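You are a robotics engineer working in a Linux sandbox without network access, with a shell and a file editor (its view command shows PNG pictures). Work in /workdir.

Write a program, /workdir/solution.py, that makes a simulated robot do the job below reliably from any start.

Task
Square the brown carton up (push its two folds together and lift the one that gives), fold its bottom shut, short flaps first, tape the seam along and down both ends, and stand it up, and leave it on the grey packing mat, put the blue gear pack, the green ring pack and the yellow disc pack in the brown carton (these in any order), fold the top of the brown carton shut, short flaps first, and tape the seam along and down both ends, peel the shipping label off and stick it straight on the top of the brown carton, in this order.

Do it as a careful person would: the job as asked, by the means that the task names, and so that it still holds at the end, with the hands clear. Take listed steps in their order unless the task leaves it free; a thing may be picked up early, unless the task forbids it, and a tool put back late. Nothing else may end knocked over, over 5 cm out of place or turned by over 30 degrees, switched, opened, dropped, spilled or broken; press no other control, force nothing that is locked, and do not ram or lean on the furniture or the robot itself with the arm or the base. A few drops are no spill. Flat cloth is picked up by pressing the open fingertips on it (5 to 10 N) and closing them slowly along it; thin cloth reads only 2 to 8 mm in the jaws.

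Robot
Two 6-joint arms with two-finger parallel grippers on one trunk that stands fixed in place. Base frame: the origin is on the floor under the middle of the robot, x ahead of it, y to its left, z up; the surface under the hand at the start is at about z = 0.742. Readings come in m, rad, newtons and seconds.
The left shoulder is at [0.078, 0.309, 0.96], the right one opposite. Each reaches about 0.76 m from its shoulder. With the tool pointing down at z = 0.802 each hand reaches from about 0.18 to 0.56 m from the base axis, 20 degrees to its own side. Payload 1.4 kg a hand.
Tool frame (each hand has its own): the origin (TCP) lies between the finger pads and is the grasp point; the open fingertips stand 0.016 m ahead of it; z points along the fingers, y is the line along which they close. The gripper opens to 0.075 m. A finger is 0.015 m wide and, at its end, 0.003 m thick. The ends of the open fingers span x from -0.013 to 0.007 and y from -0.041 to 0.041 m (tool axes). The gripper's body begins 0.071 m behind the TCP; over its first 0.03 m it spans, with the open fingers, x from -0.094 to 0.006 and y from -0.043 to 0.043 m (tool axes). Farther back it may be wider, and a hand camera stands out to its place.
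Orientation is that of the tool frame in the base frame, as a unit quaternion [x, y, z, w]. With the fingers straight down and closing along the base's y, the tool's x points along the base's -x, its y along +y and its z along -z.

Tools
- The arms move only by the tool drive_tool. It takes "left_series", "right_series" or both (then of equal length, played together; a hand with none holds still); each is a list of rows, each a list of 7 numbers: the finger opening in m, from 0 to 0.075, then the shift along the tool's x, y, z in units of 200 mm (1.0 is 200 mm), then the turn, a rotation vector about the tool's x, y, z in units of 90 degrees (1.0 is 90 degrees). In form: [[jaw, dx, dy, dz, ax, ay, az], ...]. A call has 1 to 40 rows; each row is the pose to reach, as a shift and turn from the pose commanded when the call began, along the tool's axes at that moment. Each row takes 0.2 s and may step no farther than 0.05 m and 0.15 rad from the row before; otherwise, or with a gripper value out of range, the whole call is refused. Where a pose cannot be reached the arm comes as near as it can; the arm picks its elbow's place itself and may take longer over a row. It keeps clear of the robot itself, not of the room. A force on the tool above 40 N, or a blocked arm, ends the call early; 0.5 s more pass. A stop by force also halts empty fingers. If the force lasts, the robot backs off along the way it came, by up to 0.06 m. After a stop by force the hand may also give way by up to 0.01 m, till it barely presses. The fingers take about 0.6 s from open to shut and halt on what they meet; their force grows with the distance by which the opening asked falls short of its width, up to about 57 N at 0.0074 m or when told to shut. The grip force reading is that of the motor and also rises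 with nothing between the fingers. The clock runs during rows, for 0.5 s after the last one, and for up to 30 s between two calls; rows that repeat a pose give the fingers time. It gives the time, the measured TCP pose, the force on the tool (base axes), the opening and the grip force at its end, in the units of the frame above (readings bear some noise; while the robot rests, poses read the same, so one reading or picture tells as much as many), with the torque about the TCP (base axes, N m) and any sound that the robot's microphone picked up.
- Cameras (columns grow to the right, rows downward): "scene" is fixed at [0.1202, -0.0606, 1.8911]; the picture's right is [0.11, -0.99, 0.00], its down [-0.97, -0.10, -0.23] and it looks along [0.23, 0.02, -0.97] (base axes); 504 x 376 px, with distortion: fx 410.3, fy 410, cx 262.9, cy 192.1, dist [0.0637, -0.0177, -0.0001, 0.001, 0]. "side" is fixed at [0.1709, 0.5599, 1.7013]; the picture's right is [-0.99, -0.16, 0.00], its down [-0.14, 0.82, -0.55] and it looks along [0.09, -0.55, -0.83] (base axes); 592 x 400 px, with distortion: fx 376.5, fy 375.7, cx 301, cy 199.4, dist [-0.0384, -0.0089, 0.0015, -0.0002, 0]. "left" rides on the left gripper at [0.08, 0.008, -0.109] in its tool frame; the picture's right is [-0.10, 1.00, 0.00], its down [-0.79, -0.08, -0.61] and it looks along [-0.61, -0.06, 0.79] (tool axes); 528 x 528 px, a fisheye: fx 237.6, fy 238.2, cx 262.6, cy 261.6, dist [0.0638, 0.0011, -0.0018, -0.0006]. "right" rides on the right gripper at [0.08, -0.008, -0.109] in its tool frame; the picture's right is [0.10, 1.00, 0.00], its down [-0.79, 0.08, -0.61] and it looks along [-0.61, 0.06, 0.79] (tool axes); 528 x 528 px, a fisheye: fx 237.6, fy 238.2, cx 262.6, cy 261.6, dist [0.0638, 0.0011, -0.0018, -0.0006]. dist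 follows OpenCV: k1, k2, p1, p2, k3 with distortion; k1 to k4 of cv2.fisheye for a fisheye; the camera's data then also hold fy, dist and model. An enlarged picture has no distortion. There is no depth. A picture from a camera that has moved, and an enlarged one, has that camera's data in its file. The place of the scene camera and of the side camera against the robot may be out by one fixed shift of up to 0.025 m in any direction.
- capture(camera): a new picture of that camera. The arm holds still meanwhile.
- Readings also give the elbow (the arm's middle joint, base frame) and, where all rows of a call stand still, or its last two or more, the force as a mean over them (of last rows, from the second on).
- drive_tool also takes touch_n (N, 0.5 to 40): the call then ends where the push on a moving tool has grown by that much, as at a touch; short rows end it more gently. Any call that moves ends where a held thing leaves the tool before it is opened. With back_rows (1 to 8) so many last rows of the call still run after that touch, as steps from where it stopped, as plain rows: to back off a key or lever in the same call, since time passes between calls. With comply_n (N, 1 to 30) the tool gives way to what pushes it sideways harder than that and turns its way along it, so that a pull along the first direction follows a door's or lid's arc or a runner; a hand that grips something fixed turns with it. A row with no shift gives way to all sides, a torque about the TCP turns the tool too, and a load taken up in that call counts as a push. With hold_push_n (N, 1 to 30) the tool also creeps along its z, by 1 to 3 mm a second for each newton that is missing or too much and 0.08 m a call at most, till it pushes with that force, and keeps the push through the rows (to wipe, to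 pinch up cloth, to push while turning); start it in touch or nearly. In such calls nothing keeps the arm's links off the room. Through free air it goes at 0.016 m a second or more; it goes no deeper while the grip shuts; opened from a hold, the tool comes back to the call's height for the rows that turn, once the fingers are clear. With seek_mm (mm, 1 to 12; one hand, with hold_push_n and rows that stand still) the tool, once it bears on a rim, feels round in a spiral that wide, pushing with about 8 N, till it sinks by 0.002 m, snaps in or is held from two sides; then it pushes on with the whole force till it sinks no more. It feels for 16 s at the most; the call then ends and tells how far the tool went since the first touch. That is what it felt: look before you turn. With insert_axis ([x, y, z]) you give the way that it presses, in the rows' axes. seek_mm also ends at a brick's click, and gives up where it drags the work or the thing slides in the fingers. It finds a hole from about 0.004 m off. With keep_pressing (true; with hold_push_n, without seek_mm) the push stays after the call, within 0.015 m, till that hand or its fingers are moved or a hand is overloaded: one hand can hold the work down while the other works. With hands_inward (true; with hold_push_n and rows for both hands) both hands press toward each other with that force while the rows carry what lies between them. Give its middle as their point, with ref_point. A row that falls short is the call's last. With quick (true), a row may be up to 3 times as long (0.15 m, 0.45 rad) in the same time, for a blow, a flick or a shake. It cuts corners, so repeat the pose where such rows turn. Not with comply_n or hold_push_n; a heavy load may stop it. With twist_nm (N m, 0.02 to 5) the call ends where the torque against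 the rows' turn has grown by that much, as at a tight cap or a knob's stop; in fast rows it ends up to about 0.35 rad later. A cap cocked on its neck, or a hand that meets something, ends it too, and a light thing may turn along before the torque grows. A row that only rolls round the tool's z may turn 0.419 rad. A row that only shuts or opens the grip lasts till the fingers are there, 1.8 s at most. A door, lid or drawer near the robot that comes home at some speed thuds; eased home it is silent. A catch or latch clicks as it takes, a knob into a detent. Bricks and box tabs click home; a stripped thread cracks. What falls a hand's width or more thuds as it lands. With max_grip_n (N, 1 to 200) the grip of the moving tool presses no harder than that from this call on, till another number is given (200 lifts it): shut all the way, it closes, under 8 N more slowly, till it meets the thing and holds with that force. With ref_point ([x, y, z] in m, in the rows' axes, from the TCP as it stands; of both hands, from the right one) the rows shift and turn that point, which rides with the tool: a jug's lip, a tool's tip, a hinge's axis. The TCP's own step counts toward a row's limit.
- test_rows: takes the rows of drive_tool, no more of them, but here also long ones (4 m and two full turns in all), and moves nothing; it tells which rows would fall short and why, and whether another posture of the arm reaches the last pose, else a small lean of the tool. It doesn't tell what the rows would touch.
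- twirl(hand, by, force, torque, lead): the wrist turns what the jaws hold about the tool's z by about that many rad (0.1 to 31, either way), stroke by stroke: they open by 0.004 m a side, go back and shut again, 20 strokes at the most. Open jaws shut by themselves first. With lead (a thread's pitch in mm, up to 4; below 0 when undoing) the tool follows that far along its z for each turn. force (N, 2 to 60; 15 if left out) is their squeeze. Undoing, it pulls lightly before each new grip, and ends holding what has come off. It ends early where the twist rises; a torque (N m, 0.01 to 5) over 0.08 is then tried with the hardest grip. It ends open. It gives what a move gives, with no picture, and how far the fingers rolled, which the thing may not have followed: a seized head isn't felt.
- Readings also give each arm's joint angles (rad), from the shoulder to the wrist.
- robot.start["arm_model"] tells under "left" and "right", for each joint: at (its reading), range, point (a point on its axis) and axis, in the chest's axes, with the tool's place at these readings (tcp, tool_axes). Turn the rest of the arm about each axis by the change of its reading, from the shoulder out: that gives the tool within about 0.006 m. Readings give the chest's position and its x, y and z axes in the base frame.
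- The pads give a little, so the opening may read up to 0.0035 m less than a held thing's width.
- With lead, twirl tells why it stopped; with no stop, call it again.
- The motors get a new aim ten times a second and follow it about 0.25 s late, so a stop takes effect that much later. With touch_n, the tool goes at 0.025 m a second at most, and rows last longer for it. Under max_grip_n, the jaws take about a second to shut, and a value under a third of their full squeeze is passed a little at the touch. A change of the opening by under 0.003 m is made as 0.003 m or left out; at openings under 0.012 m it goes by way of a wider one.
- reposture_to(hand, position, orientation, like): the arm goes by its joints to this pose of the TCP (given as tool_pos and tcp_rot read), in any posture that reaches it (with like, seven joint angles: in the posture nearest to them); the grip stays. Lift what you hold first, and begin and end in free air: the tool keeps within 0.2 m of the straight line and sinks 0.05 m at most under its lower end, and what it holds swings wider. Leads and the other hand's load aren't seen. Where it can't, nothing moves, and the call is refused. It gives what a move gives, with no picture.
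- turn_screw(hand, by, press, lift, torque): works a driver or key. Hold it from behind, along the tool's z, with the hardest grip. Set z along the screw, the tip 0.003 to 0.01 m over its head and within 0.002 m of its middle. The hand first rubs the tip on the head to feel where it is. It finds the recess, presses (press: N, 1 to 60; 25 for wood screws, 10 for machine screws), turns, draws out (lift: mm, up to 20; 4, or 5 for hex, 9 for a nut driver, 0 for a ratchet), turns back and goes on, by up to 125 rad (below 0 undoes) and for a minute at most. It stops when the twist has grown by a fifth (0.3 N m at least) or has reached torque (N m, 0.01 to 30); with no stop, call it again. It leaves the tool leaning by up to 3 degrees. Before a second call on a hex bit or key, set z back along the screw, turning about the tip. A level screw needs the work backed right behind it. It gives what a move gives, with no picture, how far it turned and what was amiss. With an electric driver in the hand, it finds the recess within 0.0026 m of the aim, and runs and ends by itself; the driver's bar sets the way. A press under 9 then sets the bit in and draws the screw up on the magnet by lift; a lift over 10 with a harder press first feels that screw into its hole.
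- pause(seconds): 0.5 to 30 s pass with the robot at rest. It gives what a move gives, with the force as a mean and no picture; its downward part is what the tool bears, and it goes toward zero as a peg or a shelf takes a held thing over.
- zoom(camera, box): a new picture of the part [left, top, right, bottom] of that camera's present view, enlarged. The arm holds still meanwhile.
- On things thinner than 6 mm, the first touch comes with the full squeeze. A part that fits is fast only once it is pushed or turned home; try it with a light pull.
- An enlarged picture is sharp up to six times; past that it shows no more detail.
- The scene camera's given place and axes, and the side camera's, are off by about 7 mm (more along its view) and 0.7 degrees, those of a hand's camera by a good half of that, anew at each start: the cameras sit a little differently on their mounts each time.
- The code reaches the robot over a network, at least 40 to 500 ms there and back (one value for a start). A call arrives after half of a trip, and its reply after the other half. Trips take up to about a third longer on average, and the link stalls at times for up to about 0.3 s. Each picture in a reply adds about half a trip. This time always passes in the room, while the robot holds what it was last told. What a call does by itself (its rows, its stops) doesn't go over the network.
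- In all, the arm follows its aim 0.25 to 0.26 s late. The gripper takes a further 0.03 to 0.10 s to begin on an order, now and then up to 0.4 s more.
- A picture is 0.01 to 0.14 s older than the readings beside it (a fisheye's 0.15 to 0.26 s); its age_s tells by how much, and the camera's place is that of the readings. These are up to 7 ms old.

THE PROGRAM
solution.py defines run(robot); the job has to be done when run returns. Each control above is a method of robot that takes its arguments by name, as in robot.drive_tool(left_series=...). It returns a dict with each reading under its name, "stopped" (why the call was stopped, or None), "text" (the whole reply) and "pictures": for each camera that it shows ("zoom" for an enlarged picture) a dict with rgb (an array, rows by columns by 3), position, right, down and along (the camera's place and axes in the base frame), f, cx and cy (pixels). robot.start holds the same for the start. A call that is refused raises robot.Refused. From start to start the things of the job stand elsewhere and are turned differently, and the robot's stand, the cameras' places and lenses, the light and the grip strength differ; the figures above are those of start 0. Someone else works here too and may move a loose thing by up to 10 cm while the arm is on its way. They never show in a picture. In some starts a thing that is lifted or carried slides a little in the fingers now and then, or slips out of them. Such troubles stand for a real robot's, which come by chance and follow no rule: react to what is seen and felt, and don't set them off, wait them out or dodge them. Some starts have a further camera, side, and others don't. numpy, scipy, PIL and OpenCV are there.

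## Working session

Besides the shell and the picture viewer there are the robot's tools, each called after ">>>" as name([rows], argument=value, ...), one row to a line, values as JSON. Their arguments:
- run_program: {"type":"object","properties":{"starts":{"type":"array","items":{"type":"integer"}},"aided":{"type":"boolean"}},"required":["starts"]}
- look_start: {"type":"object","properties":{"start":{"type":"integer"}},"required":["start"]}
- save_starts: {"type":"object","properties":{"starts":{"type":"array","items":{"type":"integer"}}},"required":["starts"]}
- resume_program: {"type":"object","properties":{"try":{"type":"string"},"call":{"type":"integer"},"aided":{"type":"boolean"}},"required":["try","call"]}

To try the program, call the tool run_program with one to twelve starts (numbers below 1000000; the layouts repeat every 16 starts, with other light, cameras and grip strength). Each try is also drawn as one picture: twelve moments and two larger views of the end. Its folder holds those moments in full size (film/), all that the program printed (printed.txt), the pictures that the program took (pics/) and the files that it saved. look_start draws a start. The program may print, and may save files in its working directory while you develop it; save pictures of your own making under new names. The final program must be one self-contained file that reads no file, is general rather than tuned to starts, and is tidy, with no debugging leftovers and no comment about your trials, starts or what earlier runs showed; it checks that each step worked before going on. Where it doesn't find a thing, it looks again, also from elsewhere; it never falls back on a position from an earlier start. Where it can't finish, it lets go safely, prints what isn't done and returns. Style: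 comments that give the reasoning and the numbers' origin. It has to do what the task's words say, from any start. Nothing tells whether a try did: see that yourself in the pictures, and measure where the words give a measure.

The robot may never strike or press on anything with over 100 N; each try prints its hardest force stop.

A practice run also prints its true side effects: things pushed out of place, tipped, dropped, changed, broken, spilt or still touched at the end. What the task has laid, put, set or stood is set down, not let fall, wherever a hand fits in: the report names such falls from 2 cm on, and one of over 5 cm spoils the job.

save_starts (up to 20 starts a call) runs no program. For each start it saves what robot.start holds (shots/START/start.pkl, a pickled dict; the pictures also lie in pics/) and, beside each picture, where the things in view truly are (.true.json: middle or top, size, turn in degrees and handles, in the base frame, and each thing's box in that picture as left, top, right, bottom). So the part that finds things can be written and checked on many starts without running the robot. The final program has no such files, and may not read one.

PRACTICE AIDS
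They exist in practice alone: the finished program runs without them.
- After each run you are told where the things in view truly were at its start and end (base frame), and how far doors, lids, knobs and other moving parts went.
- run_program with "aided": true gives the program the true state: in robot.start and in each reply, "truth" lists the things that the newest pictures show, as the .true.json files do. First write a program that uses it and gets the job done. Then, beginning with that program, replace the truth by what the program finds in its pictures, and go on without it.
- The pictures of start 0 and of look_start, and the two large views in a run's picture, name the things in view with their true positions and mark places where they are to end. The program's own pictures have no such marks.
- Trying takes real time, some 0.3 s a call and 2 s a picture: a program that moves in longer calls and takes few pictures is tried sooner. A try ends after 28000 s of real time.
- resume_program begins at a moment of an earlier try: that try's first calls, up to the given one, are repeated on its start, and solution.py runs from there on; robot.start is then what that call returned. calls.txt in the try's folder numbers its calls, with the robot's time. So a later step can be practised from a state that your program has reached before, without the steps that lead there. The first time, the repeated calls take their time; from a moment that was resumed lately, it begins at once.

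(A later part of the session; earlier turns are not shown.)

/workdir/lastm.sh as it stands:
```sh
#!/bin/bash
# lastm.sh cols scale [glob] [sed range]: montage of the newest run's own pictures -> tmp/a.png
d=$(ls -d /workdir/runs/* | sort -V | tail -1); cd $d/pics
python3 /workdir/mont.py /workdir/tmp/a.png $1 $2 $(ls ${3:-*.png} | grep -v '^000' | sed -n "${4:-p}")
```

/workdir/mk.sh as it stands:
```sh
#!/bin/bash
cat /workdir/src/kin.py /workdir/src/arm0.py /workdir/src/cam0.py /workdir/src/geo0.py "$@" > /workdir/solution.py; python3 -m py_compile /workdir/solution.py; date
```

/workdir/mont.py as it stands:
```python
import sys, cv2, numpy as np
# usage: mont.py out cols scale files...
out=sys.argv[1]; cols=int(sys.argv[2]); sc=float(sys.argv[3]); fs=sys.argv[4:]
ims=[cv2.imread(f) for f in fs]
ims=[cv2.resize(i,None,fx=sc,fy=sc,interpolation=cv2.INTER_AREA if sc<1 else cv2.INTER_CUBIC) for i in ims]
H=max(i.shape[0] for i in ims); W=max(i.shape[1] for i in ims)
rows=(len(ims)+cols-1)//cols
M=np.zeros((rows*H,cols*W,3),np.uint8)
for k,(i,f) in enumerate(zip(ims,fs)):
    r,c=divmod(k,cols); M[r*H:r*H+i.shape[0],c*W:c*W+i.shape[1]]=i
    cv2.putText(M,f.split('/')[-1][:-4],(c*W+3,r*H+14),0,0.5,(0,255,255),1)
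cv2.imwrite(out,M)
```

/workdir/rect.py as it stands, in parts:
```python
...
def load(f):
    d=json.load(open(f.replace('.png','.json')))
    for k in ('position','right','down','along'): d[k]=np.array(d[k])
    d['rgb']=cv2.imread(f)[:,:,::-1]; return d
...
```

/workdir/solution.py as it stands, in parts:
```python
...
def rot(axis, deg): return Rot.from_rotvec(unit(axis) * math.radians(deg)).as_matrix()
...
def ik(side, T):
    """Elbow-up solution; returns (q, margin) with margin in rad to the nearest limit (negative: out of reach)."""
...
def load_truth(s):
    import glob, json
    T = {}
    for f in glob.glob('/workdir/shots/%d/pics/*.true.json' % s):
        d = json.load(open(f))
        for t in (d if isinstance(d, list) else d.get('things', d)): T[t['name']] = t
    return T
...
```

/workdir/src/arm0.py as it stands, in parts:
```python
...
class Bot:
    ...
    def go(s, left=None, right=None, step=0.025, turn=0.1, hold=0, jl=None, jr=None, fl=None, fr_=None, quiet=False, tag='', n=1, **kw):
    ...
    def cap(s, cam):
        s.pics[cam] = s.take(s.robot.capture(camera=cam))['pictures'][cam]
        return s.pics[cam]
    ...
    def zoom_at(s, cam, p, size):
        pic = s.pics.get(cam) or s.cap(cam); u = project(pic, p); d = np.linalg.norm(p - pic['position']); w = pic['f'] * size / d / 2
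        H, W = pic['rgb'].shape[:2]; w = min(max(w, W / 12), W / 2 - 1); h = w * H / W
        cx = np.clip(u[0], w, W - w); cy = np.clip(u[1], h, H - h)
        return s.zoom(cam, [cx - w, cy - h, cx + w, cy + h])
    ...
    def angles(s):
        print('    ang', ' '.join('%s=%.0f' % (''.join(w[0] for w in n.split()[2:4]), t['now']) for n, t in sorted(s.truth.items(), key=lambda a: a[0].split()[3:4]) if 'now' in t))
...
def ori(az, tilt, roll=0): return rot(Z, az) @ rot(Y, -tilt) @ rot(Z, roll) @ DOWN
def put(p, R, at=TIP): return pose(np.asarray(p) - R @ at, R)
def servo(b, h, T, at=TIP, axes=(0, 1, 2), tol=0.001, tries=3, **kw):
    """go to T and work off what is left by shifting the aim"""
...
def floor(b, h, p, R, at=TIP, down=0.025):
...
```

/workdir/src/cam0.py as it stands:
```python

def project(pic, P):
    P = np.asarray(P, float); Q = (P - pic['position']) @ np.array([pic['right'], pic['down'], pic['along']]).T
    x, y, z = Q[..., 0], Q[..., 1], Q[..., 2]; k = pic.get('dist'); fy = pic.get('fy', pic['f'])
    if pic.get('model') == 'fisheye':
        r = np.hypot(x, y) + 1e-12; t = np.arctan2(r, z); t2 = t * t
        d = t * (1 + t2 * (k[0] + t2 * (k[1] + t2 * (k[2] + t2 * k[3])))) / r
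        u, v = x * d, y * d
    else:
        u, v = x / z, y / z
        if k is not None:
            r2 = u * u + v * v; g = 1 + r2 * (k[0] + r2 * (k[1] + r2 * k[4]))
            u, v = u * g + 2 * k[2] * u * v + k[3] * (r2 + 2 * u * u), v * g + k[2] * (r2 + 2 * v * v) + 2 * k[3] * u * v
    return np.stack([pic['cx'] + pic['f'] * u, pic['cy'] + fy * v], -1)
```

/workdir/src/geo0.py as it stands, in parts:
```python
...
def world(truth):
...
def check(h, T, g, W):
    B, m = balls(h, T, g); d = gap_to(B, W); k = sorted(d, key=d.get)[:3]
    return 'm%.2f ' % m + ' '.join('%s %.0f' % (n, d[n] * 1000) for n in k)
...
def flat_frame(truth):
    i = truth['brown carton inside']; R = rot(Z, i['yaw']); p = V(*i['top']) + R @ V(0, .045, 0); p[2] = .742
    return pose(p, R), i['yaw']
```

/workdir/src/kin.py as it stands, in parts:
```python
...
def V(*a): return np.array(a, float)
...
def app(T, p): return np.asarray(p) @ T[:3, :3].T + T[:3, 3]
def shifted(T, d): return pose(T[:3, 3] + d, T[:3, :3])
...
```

>>> run_program(starts=[3], aided=true)

```text
start 3: the program ran to its end; ended at 35 s after 38 calls; force stops 0; side effects: none; picture: runs/020_start3/film.png
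truly, at the start (base frame, m): brown carton middle [0.476, -0.088, 0.744], turned -76.0 degrees; grey packing mat top [0.485, -0.2, 0.742], turned -90.0 degrees; blue gear pack middle [0.498, 0.085, 0.754], turned -175.0 degrees; brown carton inside top [0.432, -0.099, 0.82], turned -76.0 degrees; green ring pack middle [0.328, 0.078, 0.755], turned 153.0 degrees; yellow disc pack middle [0.386, 0.29, 0.754], turned -104.0 degrees; shipping label middle [0.665, 0.059, 0.815], turned -75.0 degrees; brown carton left bottom flap middle [0.385, -0.074, 0.75], turned to 0.0 degrees (shut 90.0, open 0.0); brown carton front bottom flap middle [0.389, -0.109, 0.744], turned to 0.0 degrees (shut 90.0, open 0.0); brown carton left wall middle [0.467, -0.054, 0.75], turned to 2.0 degrees (shut 90.0, open 0.0); brown carton back bottom flap middle [0.425, -0.255, 0.753], turned to 0.0 degrees (shut 90.0, open 0.0); brown carton back wall middle [0.511, -0.234, 0.753], turned to 178.0 degrees (shut 90.0, open 0.0); brown carton left top flap middle [0.55, -0.034, 0.75], turned to 0.0 degrees (shut 90.0, open 0.0); brown carton front top flap middle [0.562, -0.067, 0.744], turned to 0.0 degrees (shut 90.0, open 0.0); brown carton back top flap middle [0.597, -0.213, 0.753], turned to 0.0 degrees (shut 90.0, open 0.0); label feeder middle [0.723, 0.074, 0.777], turned -75.0 degrees
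truly, at the end (base frame, m): grey packing mat top [0.485, -0.2, 0.742], turned -90.0 degrees; blue gear pack middle [0.498, 0.085, 0.754], turned -175.0 degrees; brown carton inside top [0.444, -0.089, 0.821], turned -73.0 degrees; green ring pack middle [0.328, 0.078, 0.755], turned 153.0 degrees; yellow disc pack middle [0.386, 0.29, 0.754], turned -104.0 degrees; shipping label middle [0.665, 0.059, 0.815], turned -75.0 degrees; brown carton front bottom flap middle [0.402, -0.102, 0.744], turned to -0.3 degrees (shut 90.0, open 0.0); brown carton left bottom flap middle [0.395, -0.067, 0.75], turned to 0.6 degrees (shut 90.0, open 0.0); brown carton back bottom flap middle [0.446, -0.245, 0.753], turned to 0.6 degrees (shut 90.0, open 0.0); brown carton back wall middle [0.531, -0.219, 0.753], turned to 178.0 degrees (shut 90.0, open 0.0); brown carton left wall middle [0.477, -0.042, 0.751], turned to 2.0 degrees (shut 90.0, open 0.0); brown carton back top flap middle [0.616, -0.193, 0.752], turned to 0.6 degrees (shut 90.0, open 0.0); red tape gun middle [0.469, -0.541, 0.769], turned 10.0 degrees; brown carton front top flap middle [0.572, -0.05, 0.744], turned to -0.5 degrees (shut 90.0, open 0.0); brown carton left top flap middle [0.558, -0.017, 0.75], turned to 0.6 degrees (shut 90.0, open 0.0); leaflet middle [0.803, -0.24, 0.873], turned -90.0 degrees
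truly, parts that move: brown carton left bottom flap turns from 90 (shut) to 0 (open) degrees: 0 at the start, -0.1 to 1.8 on the way, 0.6 at the end; brown carton front bottom flap turns from 90 (shut) to 0 (open) degrees: 0 at the start, -1.4 to 0 on the way, -0.3 at the end; brown carton left wall turns from 90 (shut) to 0 (open) degrees: 2 at the start, 2 to 6.3 on the way, 2 at the end; brown carton back bottom flap turns from 90 (shut) to 0 (open) degrees: 0 at the start, 0 to 0.7 on the way, 0.6 at the end; brown carton back wall turns from 90 (shut) to 0 (open) degrees: 178 at the start, 173.7 to 178 on the way, 178 at the end; brown carton left top flap turns from 90 (shut) to 0 (open) degrees: 0 at the start, 0 to 0.6 on the way, 0.6 at the end; brown carton front top flap turns from 90 (shut) to 0 (open) degrees: 0 at the start, -0.6 to 0 on the way, -0.5 at the end; brown carton back top flap turns from 90 (shut) to 0 (open) degrees: 0 at the start, 0 to 0.6 on the way, 0.6 at the end
t6.3  l [0.342 -0.144 0.885] e [-3 4 0] [-0 0 1] push [1 -0 -0] F [-0 5 0] g29.9
t6.3  r [0.528 -0.362 0.852] e [-3 -1 0] [-1 0 -0] push [0 0 0] F [-4 3 0] g49.9
   floor left [0.7492 0.7469 0.7468] [-3.3  4.6  6.6] [ 1.9169 -1.6353 -3.834 ]
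t12.6  l [0.337 -0.145 0.784] e [-2 4 -11] [1 0 -0] push [-0 0 0] F [-1 0 -2] g29.9
t13.6  l [0.338 -0.146 0.771] e [-4 2 -4] [1 0 -0] push [1 -1 -1] F [-1 2 1] g29.9
   servo left [-4.5  4.7 -2.8] [0. 0. 7.]
t19.0  l [0.366 -0.140 0.774] e [-5 2 -7] [1 1 -0] push [1 -0 -0] F [-3 3 0] g30.2
t20.8  l [0.364 -0.141 0.770] e [-7 0 -5] [1 2 -1] push [1 0 -6] F [-4 2 8] g29.9
    ang lb=-0 fb=-0 bb=0 lt=0 ft=0 bt=0 lw=2 bw=178
[ 0.4818 -0.0889  0.742 ] -77.0
   floor right [0.7504 0.7442 0.7403] [-0.9  0.5  3.7] [ 0.7471  0.663  -1.6127]
t26.8  r [0.519 -0.361 0.771] e [-2 -1 -2] [0 -0 0] push [0 0 -0] F [1 0 -2] g49.9
t28.9  r [0.516 -0.340 0.770] e [2 -11 -3] [-1 -0 -1] push [1 3 -2] F [3 -5 1] g49.9
t30.7  r [0.515 -0.339 0.781] e [2 -12 -14] [-2 0 -1] push [-1 2 1] F [4 -4 -4] g50.2
    ang lb=-0 fb=-0 bb=0 lt=0 ft=0 bt=0 lw=6 bw=174
t32.7  r [0.516 -0.336 0.804] e [3 -16 -16] [-4 -0 -1] push [-1 3 3] F [5 -5 -4] g50.2
    ang lb=1 fb=-0 bb=1 lt=0 ft=0 bt=0 lw=4 bw=176
t34.6  r [0.518 -0.331 0.826] e [8 -22 -19] [-5 -2 -1] push [-2 3 4] F [7 -4 -4] g50.2
    ang lb=1 fb=-0 bb=1 lt=1 ft=-1 bt=1 lw=2 bw=178
```

```bash
cd /workdir && ./lastm.sh 4 0.8 '*zoom.png *left.png' '1,4p;8,10p'
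```

```text
(no output)
```

View /workdir/tmp/a.png

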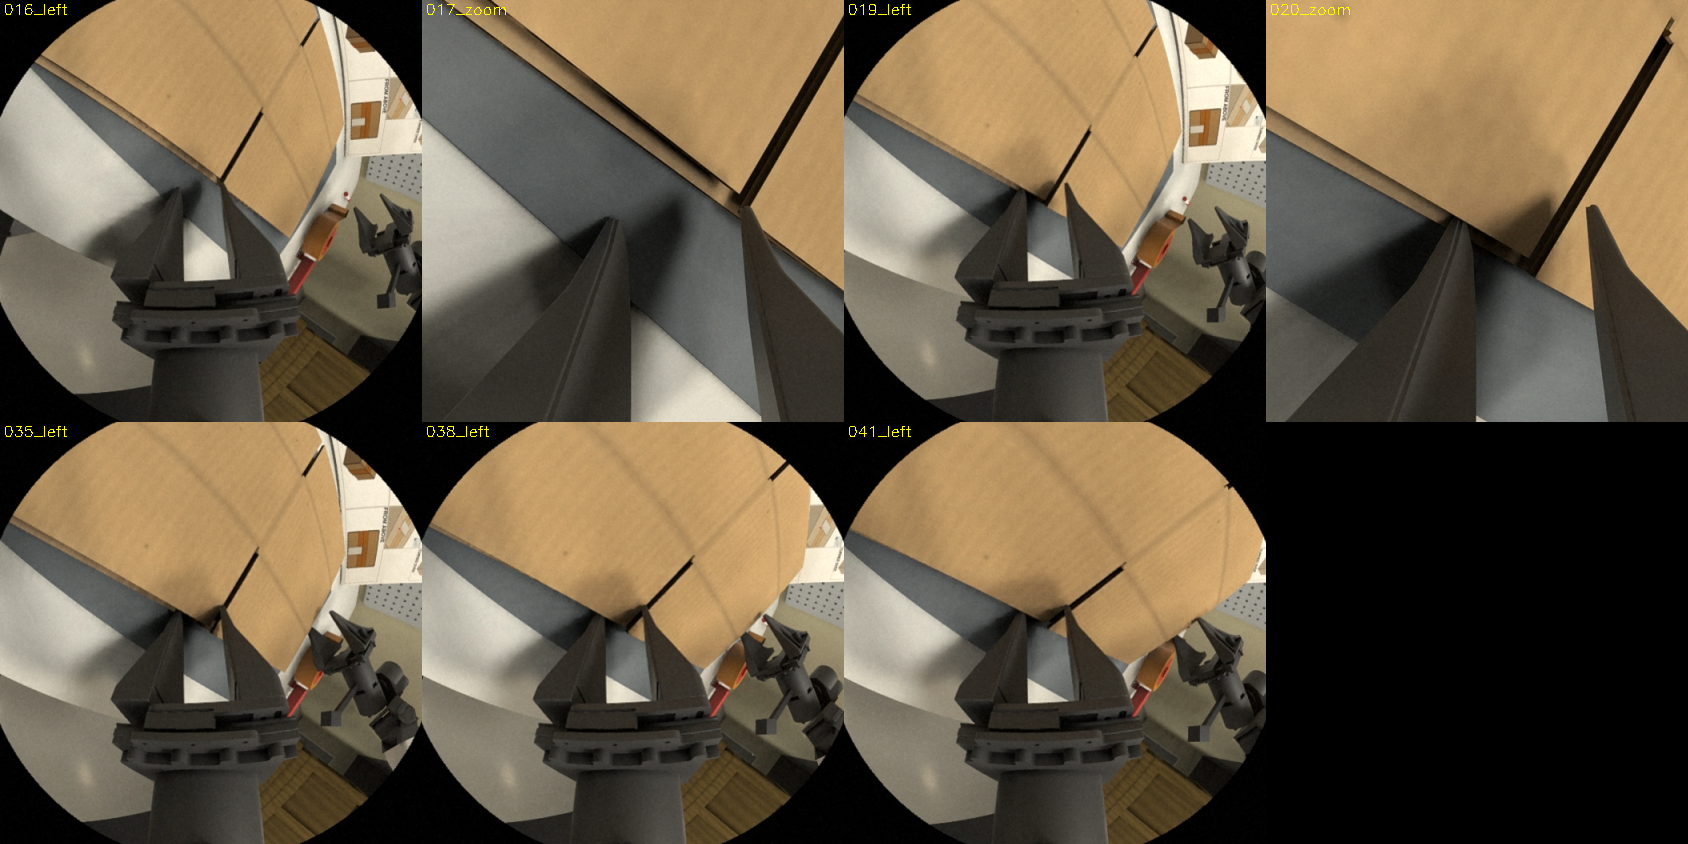

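```bash
cd /workdir
python3 - <<'EOF'
exec(open('/workdir/solution.py').read())
import pickle
np.set_printoptions(precision=0)
for f,h,n in (('runs/016_start0','right',7),('runs/020_start3','left',14),('runs/018_start11','right',4)):
    L=pickle.load(open(f+'/state.pkl','rb')); pq=None
    for e in L[:n]:
        qc=ik(h,e['S']['cmd'][h])[0]; q=e['q'][h]; qd=ik(h,e['S']['des'][h])[0]
        print('%.1f'%e['time'],'lag',(qc-q)*1000,'fr',e['S']['fr'][h]*9,'moved',(q-pq)*1000 if pq is not None else '', 'err',(q-qd)*1000); pq=q
    print()
EOF
```

```text
1.6 lag [ 0.  1.  0.  0. -1.  1.] fr [0. 0. 0. 0. 0. 0.] moved  err [-0. -1. -0. -0.  1. -1.]
5.3 lag [ -4.  20.  11. -52. -10. -11.] fr [-9.  9.  9. -9. -9. -9.] moved [ -236.  -249.   267. -1546.     7.  -232.] err [-2. -1.  6. 28. -9. -7.]
6.9 lag [ -4.  20.  11. -27.  -8. -11.] fr [-9.  9.  9. -9. -9. -9.] moved [  0.   0.   0. -25.  -2.   0.] err [ -2.  -1.   6.   3. -11.  -7.]
9.1 lag [ -4.  20.   7. -13.  -8. -11.] fr [-9.  9.  9. -9. -9. -9.] moved [  0.   0.   4. -14.   0.   0.] err [ -2.  -1.  10. -11. -11.  -7.]
13.8 lag [ -8.  20.  19. -23. -18.  15.] fr [-9.  9.  9. -9. -9.  9.] moved [-131.   47.  122. -171. -125. 1581.] err [ 2. -1. -2. -1. -1.  3.]
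15.9 lag [ -7.  20.  15. -18. -18.  15.] fr [-9.  9.  9. -9. -9.  9.] moved [-1.  0.  4. -5.  0.  0.] err [ 1. -1.  2. -6. -1.  3.]

1.5 lag [ 1.  1. -2.  3. -0. -0.] fr [0. 0. 0. 0. 0. 0.] moved  err [-1. -1.  2. -3.  0.  0.]
6.3 lag [  5.  32. -36. -26. -20. -38.] fr [ 9.  9. -9. -9. -9. -9.] moved [  869.   396.  -124.  -804.   450. -1258.] err [  1. -13.  19.   2.   1.  20.]
7.9 lag [ 12.  27.   6. -37.  23.  15.] fr [ 9.  9.  9. -9.  9.  9.] moved [  14.  199.  101. -283.    6.    3.] err [-6. -8. 11. 13. -4.  3.]
9.3 lag [ 10.  30.   5. -21.  22.  13.] fr [ 9.  9.  9. -9.  9.  9.] moved [  2.  21.   2. -40.   1.   2.] err [ -4. -11.  12.  -3.  -3.   5.]
10.4 lag [  7.  38.   4. -25.   8.  13.] fr [ 9.  9.  8. -9.  9.  9.] moved [  3.   9.  -2. -13.  14.   0.] err [ -1. -19.  11.   1.  11.   5.]
11.6 lag [  2.  51.  -6. -35. -11.  13.] fr [ 9.  9.  3. -9.  9.  9.] moved [ 5.  5.  0. -7. 19.  0.] err [  4. -32.  12.  11.  30.   5.]
12.6 lag [ -9. -39. -27.  33. -24. -14.] fr [-9. -9. -9.  9. -9. -9.] moved [-12. -40.  -7.  72. -31. -19.] err [ 3. 20. 10. -9.  5. -4.]
13.6 lag [-13.  15.  11. -35. -20. -20.] fr [-9.  9.  8. -9. -9. -9.] moved [ -2.  31.  -3. -33.  -7.   0.] err [ 7.  4.  3. 11.  1.  2.]
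14.6 lag [-12. -29.   8.  22. -20. -18.] fr [-9. -9.  6.  9. -9. -9.] moved [-1. -1.  0. -2.  0. -2.] err [ 6. 10.  3.  2.  1. -0.]
15.7 lag [-12. -31.   6.  23. -20. -18.] fr [-9. -9.  5.  9. -9. -9.] moved [ 0. -2.  0.  4.  0.  0.] err [ 6. 12.  4.  1.  1. -0.]
16.6 lag [-12. -36.   2.  19. -18. -18.] fr [-9. -9.  3.  9. -9. -9.] moved [ 0.  0.  0. 10. -2.  0.] err [ 6. 17.  4.  5. -1. -0.]
19.0 lag [-14.  10. -24. -28. -13. -21.] fr [-9.  9. -9. -9. -9. -9.] moved [-61.   3. -16. -19. -38. -56.] err [ 8.  9.  7.  4. -6.  3.]
20.8 lag [-12.  64.   9.  21. -54.   4.] fr [-9.  9. -5. -9. -9. -9.] moved [ -2.   4.   0.  -2. -21.  -2.] err [  6.  -1.   6.  17. -27.   1.]
22.3 lag [-12.  64.   9.  21. -54.   4.] fr [-9.  9. -5. -9. -9. -9.] moved [0. 0. 0. 0. 0. 0.] err [  6.  -1.   6.  17. -27.   1.]

1.7 lag [ 0.  2. -2.  1. -0.  1.] fr [0. 0. 0. 0. 0. 0.] moved  err [-0. -2.  2. -1.  0. -1.]
3.9 lag [ 13.  20.  11. -38.  19.  16.] fr [ 9.  9.  9. -9.  9.  9.] moved [  33.  175.  433. -579.    4.   49.] err [-7. -1.  6. 14.  0.  2.]
6.1 lag [  8.  22.  13. -19.  19.  11.] fr [ 9.  9.  9. -9.  9.  9.] moved [   5.   66.   25. -114.    0.    5.] err [-2. -3.  4. -5.  0.  7.]
7.5 lag [  6.  21.  15. -21.  19.   9.] fr [ 9.  9.  9. -9.  9.  9.] moved [  2.  12.   1. -12.   0.   2.] err [ 0. -2.  2. -3.  0.  9.]
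```

```bash
cd /workdir && cat > exp/e12.py <<'EOF'

def run(robot):
    b = Bot(robot); C, yaw = flat_frame(b.truth); P = lambda a, bb, z=0: app(C, V(a, bb, z)); A, B = C[:3, 0], C[:3, 1]
    RL = ori(yaw+90-40,45,-90); aL = V(0.006,-0.039,0.016)
    RR = ori(yaw+90+40,45,-90); aR = V(0.0,-0.0265,0.016)
    b.go(left=put(P(0.02,-0.14,0.12),RL,aL), right=put(P(0.285,-0.02,0.08),RR,aR), jl=0.075, jr=0.05, quiet=True)
    zl = floor(b,'left',P(0.02,-0.15),RL,aL)-0.742
    b.go(left=put(P(0.02,-0.145,zl+0.025),RL,aL), quiet=True)
    servo(b,'left',put(P(0.02,-0.142,zl+0.0055),RL,aL),aL,axes=(2,),tol=0.0015)
    b.go(left=shifted(b.des['left'],B*0.03),step=0.004)
    b.go(left=shifted(b.des['left'],V(0,0,-0.006)),fl=V(0,0,-7),n=4,hold=1)
    b.cap('left'); b.zoom_at('left',app(b.T['left'],aL),0.1)
    b.cap('scene'); b.angles(); C, yaw = flat_frame(b.truth); A, B = C[:3, 0], C[:3, 1]
    zr = floor(b,'right',P(0.28,-0.03),RR,aR)-0.742
    b.go(right=put(P(0.28,-0.03,zr+0.003),RR,aR), quiet=True)
    b.go(right=put(P(0.248,-0.03,zr+0.003),RR,aR),step=0.004)
    for a in (10,15,20):
        s,c=math.sin(math.radians(a)),math.cos(math.radians(a))
        b.go(right=put(P(0.098+0.15*c,-0.03,zr+0.15*s),RR,aR),step=0.005)
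        b.cap('left'); b.angles(); print('   ',b.truth['brown carton front top flap']['centre'])
    b.go(right=shifted(b.des['right'],A*0.04),step=0.005)
    b.cap('left'); b.angles()
    b.go(left=shifted(b.des['left'],-B*0.02+Z*0.01),fl=V(0,0,0),step=0.005)
    b.cap('left'); b.angles()
EOF
./mk.sh exp/e12.py
```

```text
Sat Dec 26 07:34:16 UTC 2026
```

>>> run_program(starts=[3], aided=true)

```text
start 3: the program ran to its end; ended at 37 s after 33 calls; force stops 0; side effects: none; picture: runs/021_start3/film.png
truly, at the start (base frame, m): brown carton middle [0.476, -0.088, 0.744], turned -76.0 degrees; grey packing mat top [0.485, -0.2, 0.742], turned -90.0 degrees; blue gear pack middle [0.498, 0.085, 0.754], turned -175.0 degrees; brown carton inside top [0.432, -0.099, 0.82], turned -76.0 degrees; green ring pack middle [0.328, 0.078, 0.755], turned 153.0 degrees; yellow disc pack middle [0.386, 0.29, 0.754], turned -104.0 degrees; shipping label middle [0.665, 0.059, 0.815], turned -75.0 degrees; brown carton left bottom flap middle [0.385, -0.074, 0.75], turned to 0.0 degrees (shut 90.0, open 0.0); brown carton front bottom flap middle [0.389, -0.109, 0.744], turned to 0.0 degrees (shut 90.0, open 0.0); brown carton left wall middle [0.467, -0.054, 0.75], turned to 2.0 degrees (shut 90.0, open 0.0); brown carton back bottom flap middle [0.425, -0.255, 0.753], turned to 0.0 degrees (shut 90.0, open 0.0); brown carton back wall middle [0.511, -0.234, 0.753], turned to 178.0 degrees (shut 90.0, open 0.0); brown carton left top flap middle [0.55, -0.034, 0.75], turned to 0.0 degrees (shut 90.0, open 0.0); brown carton front top flap middle [0.562, -0.067, 0.744], turned to 0.0 degrees (shut 90.0, open 0.0); brown carton back top flap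 middle [0.597, -0.213, 0.753], turned to 0.0 degrees (shut 90.0, open 0.0); label feeder middle [0.723, 0.074, 0.777], turned -75.0 degrees
truly, at the end (base frame, m): brown carton middle [0.479, -0.088, 0.744], turned -77.0 degrees; grey packing mat top [0.485, -0.2, 0.742], turned -90.0 degrees; blue gear pack middle [0.498, 0.085, 0.754], turned -175.0 degrees; brown carton inside top [0.436, -0.098, 0.821], turned -77.0 degrees; green ring pack middle [0.328, 0.078, 0.755], turned 153.0 degrees; yellow disc pack middle [0.386, 0.29, 0.754], turned -104.0 degrees; shipping label middle [0.665, 0.059, 0.815], turned -75.0 degrees; brown carton front bottom flap middle [0.393, -0.108, 0.744], turned to -0.1 degrees (shut 90.0, open 0.0); brown carton left bottom flap middle [0.389, -0.073, 0.75], turned to 0.2 degrees (shut 90.0, open 0.0); brown carton back bottom flap middle [0.427, -0.254, 0.753], turned to 0.1 degrees (shut 90.0, open 0.0); brown carton right bottom flap middle [0.438, -0.287, 0.747], turned to -0.0 degrees (shut 90.0, open 0.0); brown carton left wall middle [0.471, -0.054, 0.751], turned to 2.2 degrees (shut 90.0, open 0.0); brown carton back wall middle [0.513, -0.234, 0.753], turned to 177.8 degrees (shut 90.0, open 0.0); red tape gun middle [0.469, -0.541, 0.769], turned 10.0 degrees; brown carton back top flap middle [0.6, -0.214, 0.753], turned to 0.0 degrees (shut 90.0, open 0.0); brown carton front top flap middle [0.566, -0.068, 0.744], turned to 0.0 degrees (shut 90.0, open 0.0)
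truly, parts that move: brown carton left bottom flap turns from 90 (shut) to 0 (open) degrees: 0 at the start, 0 to 0.2 on the way, 0.2 at the end; brown carton front bottom flap turns from 90 (shut) to 0 (open) degrees: 0 at the start, -0.1 to 0 on the way, -0.1 at the end; brown carton left wall turns from 90 (shut) to 0 (open) degrees: 2 at the start, 2 to 16.5 on the way, 2.2 at the end; brown carton back bottom flap turns from 90 (shut) to 0 (open) degrees: 0 at the start, 0 to 0.1 on the way, 0.1 at the end; brown carton back wall turns from 90 (shut) to 0 (open) degrees: 178 at the start, 163.5 to 178 on the way, 177.8 at the end; brown carton left top flap turns from 90 (shut) to 0 (open) degrees: 0 at the start, 0 to 0 on the way, 0 at the end; brown carton front top flap turns from 90 (shut) to 0 (open) degrees: 0 at the start, 0 to 0 on the way, 0 at the end; brown carton back top flap turns from 90 (shut) to 0 (open) degrees: 0 at the start, 0 to 0 on the way, 0 at the end
   floor left [0.7501 0.7471 0.7469] [-2.1  2.   6.6] [ 1.7959 -1.514  -3.6915]
t13.8  l [0.352 -0.157 0.793] e [-2 -3 2] [-0 0 -0] push [1 -0 -1] F [0 -1 1] g74.9
   servo left [-1.2 -4.4  1.1] [ 0.   0.  -4.6]
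t19.0  l [0.377 -0.150 0.789] e [-7 -3 3] [-0 0 -1] push [2 -0 -2] F [-4 5 2] g74.9
t20.5  l [0.376 -0.151 0.786] e [-8 -4 5] [0 1 -1] push [3 -1 -9] F [-7 6 13] g74.6
    ang lb=0 fb=-0 bb=0 lt=0 ft=0 bt=0 lw=2 bw=178
   floor right [0.7486 0.7414 0.7402] [-1.7  0.6  4. ] [ 1.3149  1.0998 -2.385 ]
t28.9  r [0.512 -0.342 0.771] e [2 -11 -3] [-1 -0 -1] push [1 3 -2] F [2 -5 1] g49.9
t30.4  r [0.511 -0.340 0.784] e [2 -11 -12] [-2 -0 -1] push [-0 2 2] F [4 -4 -3] g50.2
    ang lb=0 fb=-0 bb=0 lt=0 ft=0 bt=0 lw=7 bw=173
    [0.566, -0.068, 0.744]
t31.7  r [0.511 -0.338 0.797] e [2 -12 -12] [-3 -0 -1] push [-1 2 1] F [3 -4 -4] g50.2
    ang lb=0 fb=-0 bb=0 lt=0 ft=0 bt=0 lw=12 bw=168
    [0.566, -0.068, 0.744]
t33.0  r [0.510 -0.335 0.809] e [3 -14 -13] [-3 -0 -1] push [-1 3 1] F [5 -4 -3] g50.2
    ang lb=0 fb=-0 bb=0 lt=0 ft=0 bt=0 lw=16 bw=164
    [0.566, -0.068, 0.744]
t35.3  r [0.518 -0.360 0.825] e [1 0 3] [-0 -1 0] push [-0 -0 0] F [-3 4 0] g49.9
    ang lb=0 fb=-0 bb=0 lt=0 ft=0 bt=0 lw=2 bw=178
t37.1  l [0.366 -0.150 0.787] e [1 2 -4] [1 0 0] push [-0 -0 0] F [2 -5 -0] g74.9
    ang lb=0 fb=-0 bb=0 lt=0 ft=0 bt=0 lw=2 bw=178
```

```bash
cd /workdir && ./lastm.sh 4 0.7 '*zoom.png *left.png'
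```

```text
(no output)
```

View /workdir/tmp/a.png

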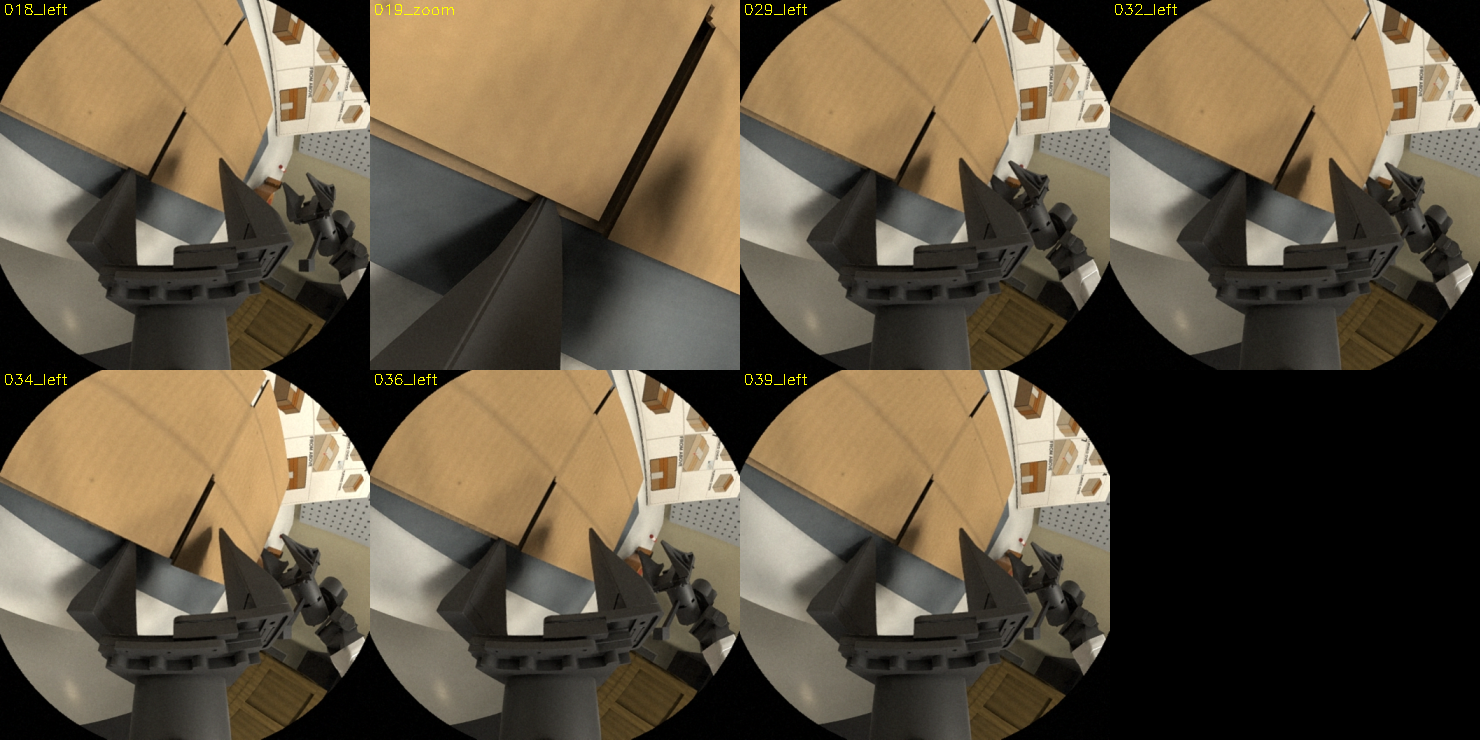

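```bash
cd /workdir
tail -9 runs/021_start3/calls.txt | cut -c1-100
cat > exp/e13.py <<'EOF'

def run(robot):
    b = Bot(robot); C, yaw = flat_frame(b.truth); P = lambda a, bb, z=0: app(C, V(a, bb, z)); A, B = C[:3, 0], C[:3, 1]
    def see(): b.cap('scene'); b.cap('left'); b.angles(); print('   ',b.truth['brown carton front top flap']['centre'],b.truth['brown carton front bottom flap']['centre'])
    b.go(left=shifted(b.des['left'],-B*0.025+Z*0.01),fl=V(0,0,0),step=0.005)
    see()
    RL = ori(yaw,20,0)
    b.go(left=[shifted(b.des['left'],-B*0.02+Z*0.08),put(P(-0.14,-0.06,0.09),RL),put(P(-0.135,-0.02,0.03),RL)],jl=0)
    zl = floor(b,'left',P(-0.135,-0.02),RL)-0.742
    b.go(left=put(P(-0.135,-0.02,zl+0.003),RL),quiet=True)
    b.go(left=put(P(-0.11,-0.02,zl),RL),fl=V(0,0,-4),step=0.005)
    see()
    RR = b.des['right'][:3,:3]; aR = V(0.0,-0.0265,0.016)
    for a in (30,45,60,75):
        s,c=math.sin(math.radians(a)),math.cos(math.radians(a))
        b.go(right=put(P(0.098+0.15*c,-0.03,0.15*s*(1-a/600)),RR,aR),step=0.005)
        see()
EOF
./mk.sh exp/e13.py
```

```text
25 30.5 s capture
26 31.7 s drive_tool
27 31.8 s capture
28 33.0 s drive_tool
29 33.1 s capture
30 35.3 s drive_tool
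31 35.4 s capture
32 37.1 s drive_tool
33 37.2 s capture
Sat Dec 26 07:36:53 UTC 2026
```

>>> resume_program(try="021_start3", call=29, aided=true)

```text
start 3: the program ran to its end; ended at 55 s after 24 calls; force stops 0; side effects: pk carton left is still touched; picture: runs/022_start3/film.png
truly, at the start (base frame, m): brown carton middle [0.476, -0.088, 0.744], turned -76.0 degrees; grey packing mat top [0.485, -0.2, 0.742], turned -90.0 degrees; blue gear pack middle [0.498, 0.085, 0.754], turned -175.0 degrees; brown carton inside top [0.432, -0.099, 0.82], turned -76.0 degrees; green ring pack middle [0.328, 0.078, 0.755], turned 153.0 degrees; yellow disc pack middle [0.386, 0.29, 0.754], turned -104.0 degrees; shipping label middle [0.665, 0.059, 0.815], turned -75.0 degrees; brown carton left bottom flap middle [0.385, -0.074, 0.75], turned to 0.0 degrees (shut 90.0, open 0.0); brown carton front bottom flap middle [0.389, -0.109, 0.744], turned to 0.0 degrees (shut 90.0, open 0.0); brown carton left wall middle [0.467, -0.054, 0.75], turned to 2.0 degrees (shut 90.0, open 0.0); brown carton back bottom flap middle [0.425, -0.255, 0.753], turned to 0.0 degrees (shut 90.0, open 0.0); brown carton back wall middle [0.511, -0.234, 0.753], turned to 178.0 degrees (shut 90.0, open 0.0); brown carton left top flap middle [0.55, -0.034, 0.75], turned to 0.0 degrees (shut 90.0, open 0.0); brown carton front top flap middle [0.562, -0.067, 0.744], turned to 0.0 degrees (shut 90.0, open 0.0); brown carton back top flap middle [0.597, -0.213, 0.753], turned to 0.0 degrees (shut 90.0, open 0.0); label feeder middle [0.723, 0.074, 0.777], turned -75.0 degrees
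truly, at the end (base frame, m): brown carton middle [0.481, -0.073, 0.744], turned -79.0 degrees; grey packing mat top [0.485, -0.2, 0.742], turned -90.0 degrees; blue gear pack middle [0.498, 0.085, 0.754], turned -175.0 degrees; brown carton inside top [0.437, -0.081, 0.82], turned -79.0 degrees; green ring pack middle [0.328, 0.078, 0.755], turned 153.0 degrees; yellow disc pack middle [0.386, 0.29, 0.754], turned -104.0 degrees; shipping label middle [0.665, 0.059, 0.815], turned -75.0 degrees; brown carton left wall middle [0.474, -0.038, 0.75], turned to 2.0 degrees (shut 90.0, open 0.0); brown carton left bottom flap middle [0.391, -0.055, 0.75], turned to 0.2 degrees (shut 90.0, open 0.0); brown carton front bottom flap middle [0.394, -0.09, 0.744], turned to 0.0 degrees (shut 90.0, open 0.0); brown carton left top flap middle [0.558, -0.022, 0.75], turned to 0.0 degrees (shut 90.0, open 0.0); brown carton back wall middle [0.51, -0.22, 0.753], turned to 178.0 degrees (shut 90.0, open 0.0); brown carton back bottom flap middle [0.423, -0.237, 0.753], turned to 0.0 degrees (shut 90.0, open 0.0); brown carton front top flap middle [0.568, -0.055, 0.744], turned to 0.1 degrees (shut 90.0, open 0.0); brown carton back top flap middle [0.597, -0.202, 0.753], turned to 0.0 degrees (shut 90.0, open 0.0); label feeder middle [0.723, 0.074, 0.777], turned -75.0 degrees
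truly, parts that move: brown carton left bottom flap turns from 90 (shut) to 0 (open) degrees: 0 at the start, 0 to 0.2 on the way, 0.2 at the end; brown carton front bottom flap turns from 90 (shut) to 0 (open) degrees: 0 at the start, -0.2 to 0 on the way, 0 at the end; brown carton left wall turns from 90 (shut) to 0 (open) degrees: 2 at the start, 2 to 16.5 on the way, 2 at the end; brown carton back bottom flap turns from 90 (shut) to 0 (open) degrees: 0 at the start, 0 to 0 on the way, 0 at the end; brown carton back wall turns from 90 (shut) to 0 (open) degrees: 178 at the start, 163.5 to 178 on the way, 178 at the end; brown carton left top flap turns from 90 (shut) to 0 (open) degrees: 0 at the start, 0 to 0 on the way, 0 at the end; brown carton front top flap turns from 90 (shut) to 0 (open) degrees: 0 at the start, 0 to 0.1 on the way, 0.1 at the end; brown carton back top flap turns from 90 (shut) to 0 (open) degrees: 0 at the start, 0 to 0 on the way, 0 at the end
resumed 33.1 0.0035619131193428822 /workdir/runs/021_start3/state.pkl 33.0
t34.9  l [0.363 -0.149 0.787] e [4 4 -3] [0 -1 1] push [-1 0 0] F [3 -4 -0] g74.9
    ang lb=0 fb=-0 bb=0 lt=0 ft=0 bt=0 lw=7 bw=173
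    [0.562, -0.056, 0.749] [0.388, -0.094, 0.751]
t39.1  l [0.427 0.045 0.787] e [-2 1 0] [0 0 0] push [0 -0 -0] F [-5 1 0] g0.0
   floor left [0.751  0.7432 0.7424] [-1.2  1.3  8.1] [ 0.8667 -0.6082 -3.8444]
t46.1  l [0.428 0.038 0.758] e [-6 18 0] [3 2 1] push [1 -3 -6] F [-6 6 6] g0.0
    ang lb=0 fb=-0 bb=0 lt=0 ft=0 bt=0 lw=2 bw=178
    [0.568, -0.055, 0.744] [0.394, -0.09, 0.744]
t47.9  r [0.504 -0.314 0.833] e [-2 -4 -10] [-1 1 -1] push [-0 0 2] F [4 -2 -1] g49.9
    ang lb=0 fb=0 bb=0 lt=0 ft=0 bt=0 lw=2 bw=178
    [0.568, -0.055, 0.744] [0.394, -0.09, 0.744]
t50.3  r [0.499 -0.289 0.863] e [-2 -2 -8] [-1 1 -1] push [-0 0 1] F [4 -2 -1] g49.9
    ang lb=0 fb=0 bb=0 lt=0 ft=0 bt=0 lw=2 bw=178
    [0.568, -0.055, 0.744] [0.394, -0.09, 0.744]
t52.6  r [0.493 -0.258 0.884] e [-1 -0 -4] [0 1 0] push [0 0 0] F [4 -2 -1] g49.9
    ang lb=0 fb=0 bb=0 lt=0 ft=0 bt=0 lw=2 bw=178
    [0.568, -0.055, 0.744] [0.394, -0.09, 0.744]
t55.0  r [0.484 -0.221 0.894] e [-2 1 -4] [0 1 0] push [-0 -0 0] F [4 -1 -0] g49.9
    ang lb=0 fb=0 bb=0 lt=0 ft=0 bt=0 lw=2 bw=178
    [0.568, -0.055, 0.744] [0.394, -0.09, 0.744]
```

```bash
cd /workdir && ./lastm.sh 6 0.6 '*scene.png *left.png'
```

```text
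(no output)
```

View /workdir/tmp/a.png

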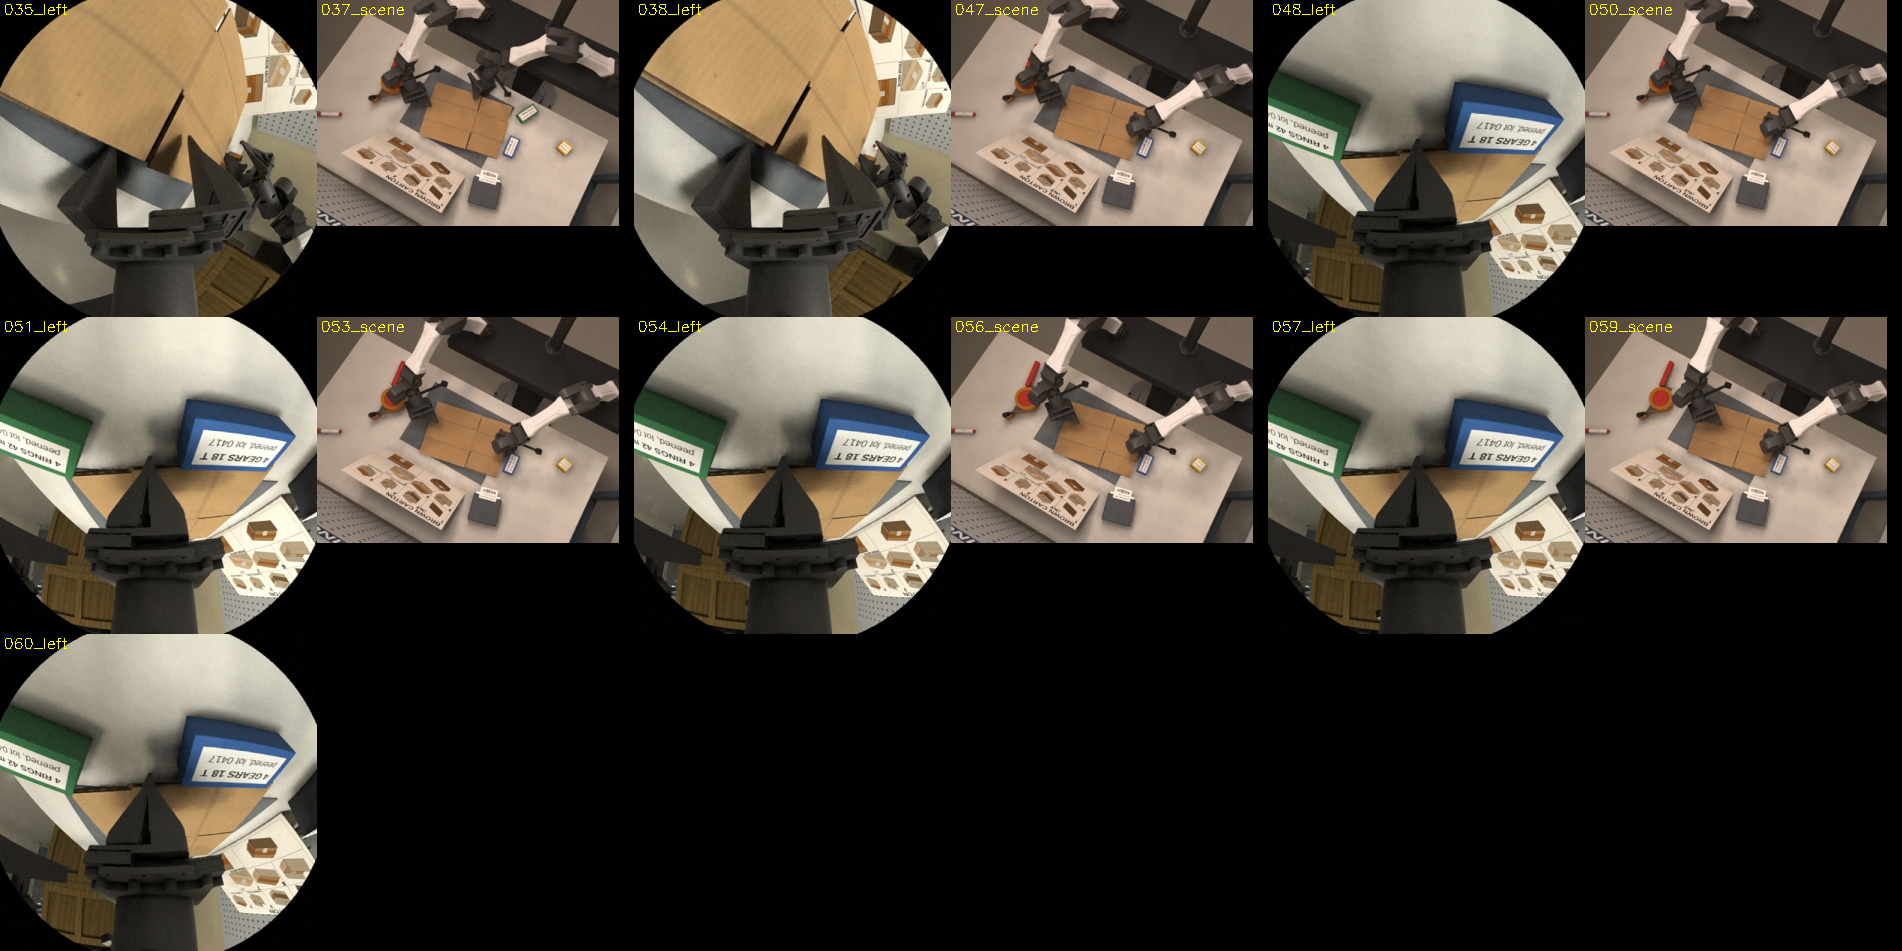

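```bash
cd /workdir
cat > exp/e14.py <<'EOF'

def run(robot):
    b = Bot(robot); C, yaw = flat_frame(b.truth); P = lambda a, bb, z=0: app(C, V(a, bb, z)); A, B = C[:3, 0], C[:3, 1]
    def see(): b.cap('scene'); b.cap('left'); b.angles(); print('   ',b.truth['brown carton front top flap']['centre'],b.truth['brown carton inside']['yaw'])
    RL = ori(yaw+90-28,45,-90); aL = V(0.006,-0.005,0.016)
    RR = ori(yaw+90+40,45,-90); aR = V(0.0,-0.003,0.016)
    b.go(left=put(P(0.015,-0.14,0.1),RL,aL), right=put(P(0.285,-0.03,0.08),RR,aR), jl=0.005, jr=0.0, quiet=True)
    zl = floor(b,'left',P(0.015,-0.145),RL,aL)-0.742
    b.go(left=put(P(0.015,-0.145,zl-0.002),RL,aL),fl=V(0,0,-1),hold=1)
    b.go(left=put(P(0.015,-0.115,zl-0.002),RL,aL),fl=V(0,0,-1)+B*2,step=0.004,hold=1)
    b.cap('left'); b.zoom_at('left',app(b.T['left'],aL),0.06)
    b.go(fl=V(0,0,-8)+B*2,n=4,hold=3,jl=0)
    b.cap('left'); b.zoom_at('left',app(b.T['left'],aL),0.06)
    b.cap('scene'); C, yaw = flat_frame(b.truth); A, B = C[:3, 0], C[:3, 1]
    zr = floor(b,'right',P(0.28,-0.03),RR,aR)-0.742
    b.go(right=put(P(0.28,-0.03,zr+0.003),RR,aR), quiet=True)
    b.go(right=put(P(0.248,-0.03,zr+0.003),RR,aR),step=0.004)
    for aa in ((10,20),(30,40),(50,60),(70,80),(90,)):
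        b.go(right=[put(P(0.11,-0.03,0)+rot(B,-a)@A*(0.138-a*0.0002)+Z*zr,RR,aR) for a in aa],step=0.005)
        see()
EOF
./mk.sh exp/e14.py; python3 - <<'EOF'
exec(open('/workdir/solution.py').read())
t=load_truth(3); W=world(t); C,yaw=flat_frame(t); P = lambda a, bb, z=0: app(C, V(a, bb, z));A, B = C[:3, 0], C[:3, 1]
print(rot(B,-90)@A)
print(check('left',put(P(0.015,-0.145),ori(yaw+62,45,-90),V(0.006,-0.005,0.016)),0.005,W))
for p in (P(0.28,-0.03),P(0.2,-0.03,0.1),P(0.1,-0.03,0.12)): print(check('right',put(p,ori(yaw+130,45,-90)),0.0,W))
EOF
```

```text
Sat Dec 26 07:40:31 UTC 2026
[ 0. -0.  1.]
m0.89 bar -14 table 5 green 111
m0.77 roll -23 table 3 head 45
m0.80 roll 94 table 103 bar 129
m0.90 table 123 bar 142 roll 181
```

```bash
cd /workdir && sed -i 's/aR = V(0.0,-0.003,0.016)/aR = V(0.0,-0.039,0.016)/; s/jr=0.0,/jr=0.075,/' exp/e14.py && ./mk.sh exp/e14.py
```

```text
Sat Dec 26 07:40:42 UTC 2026
```

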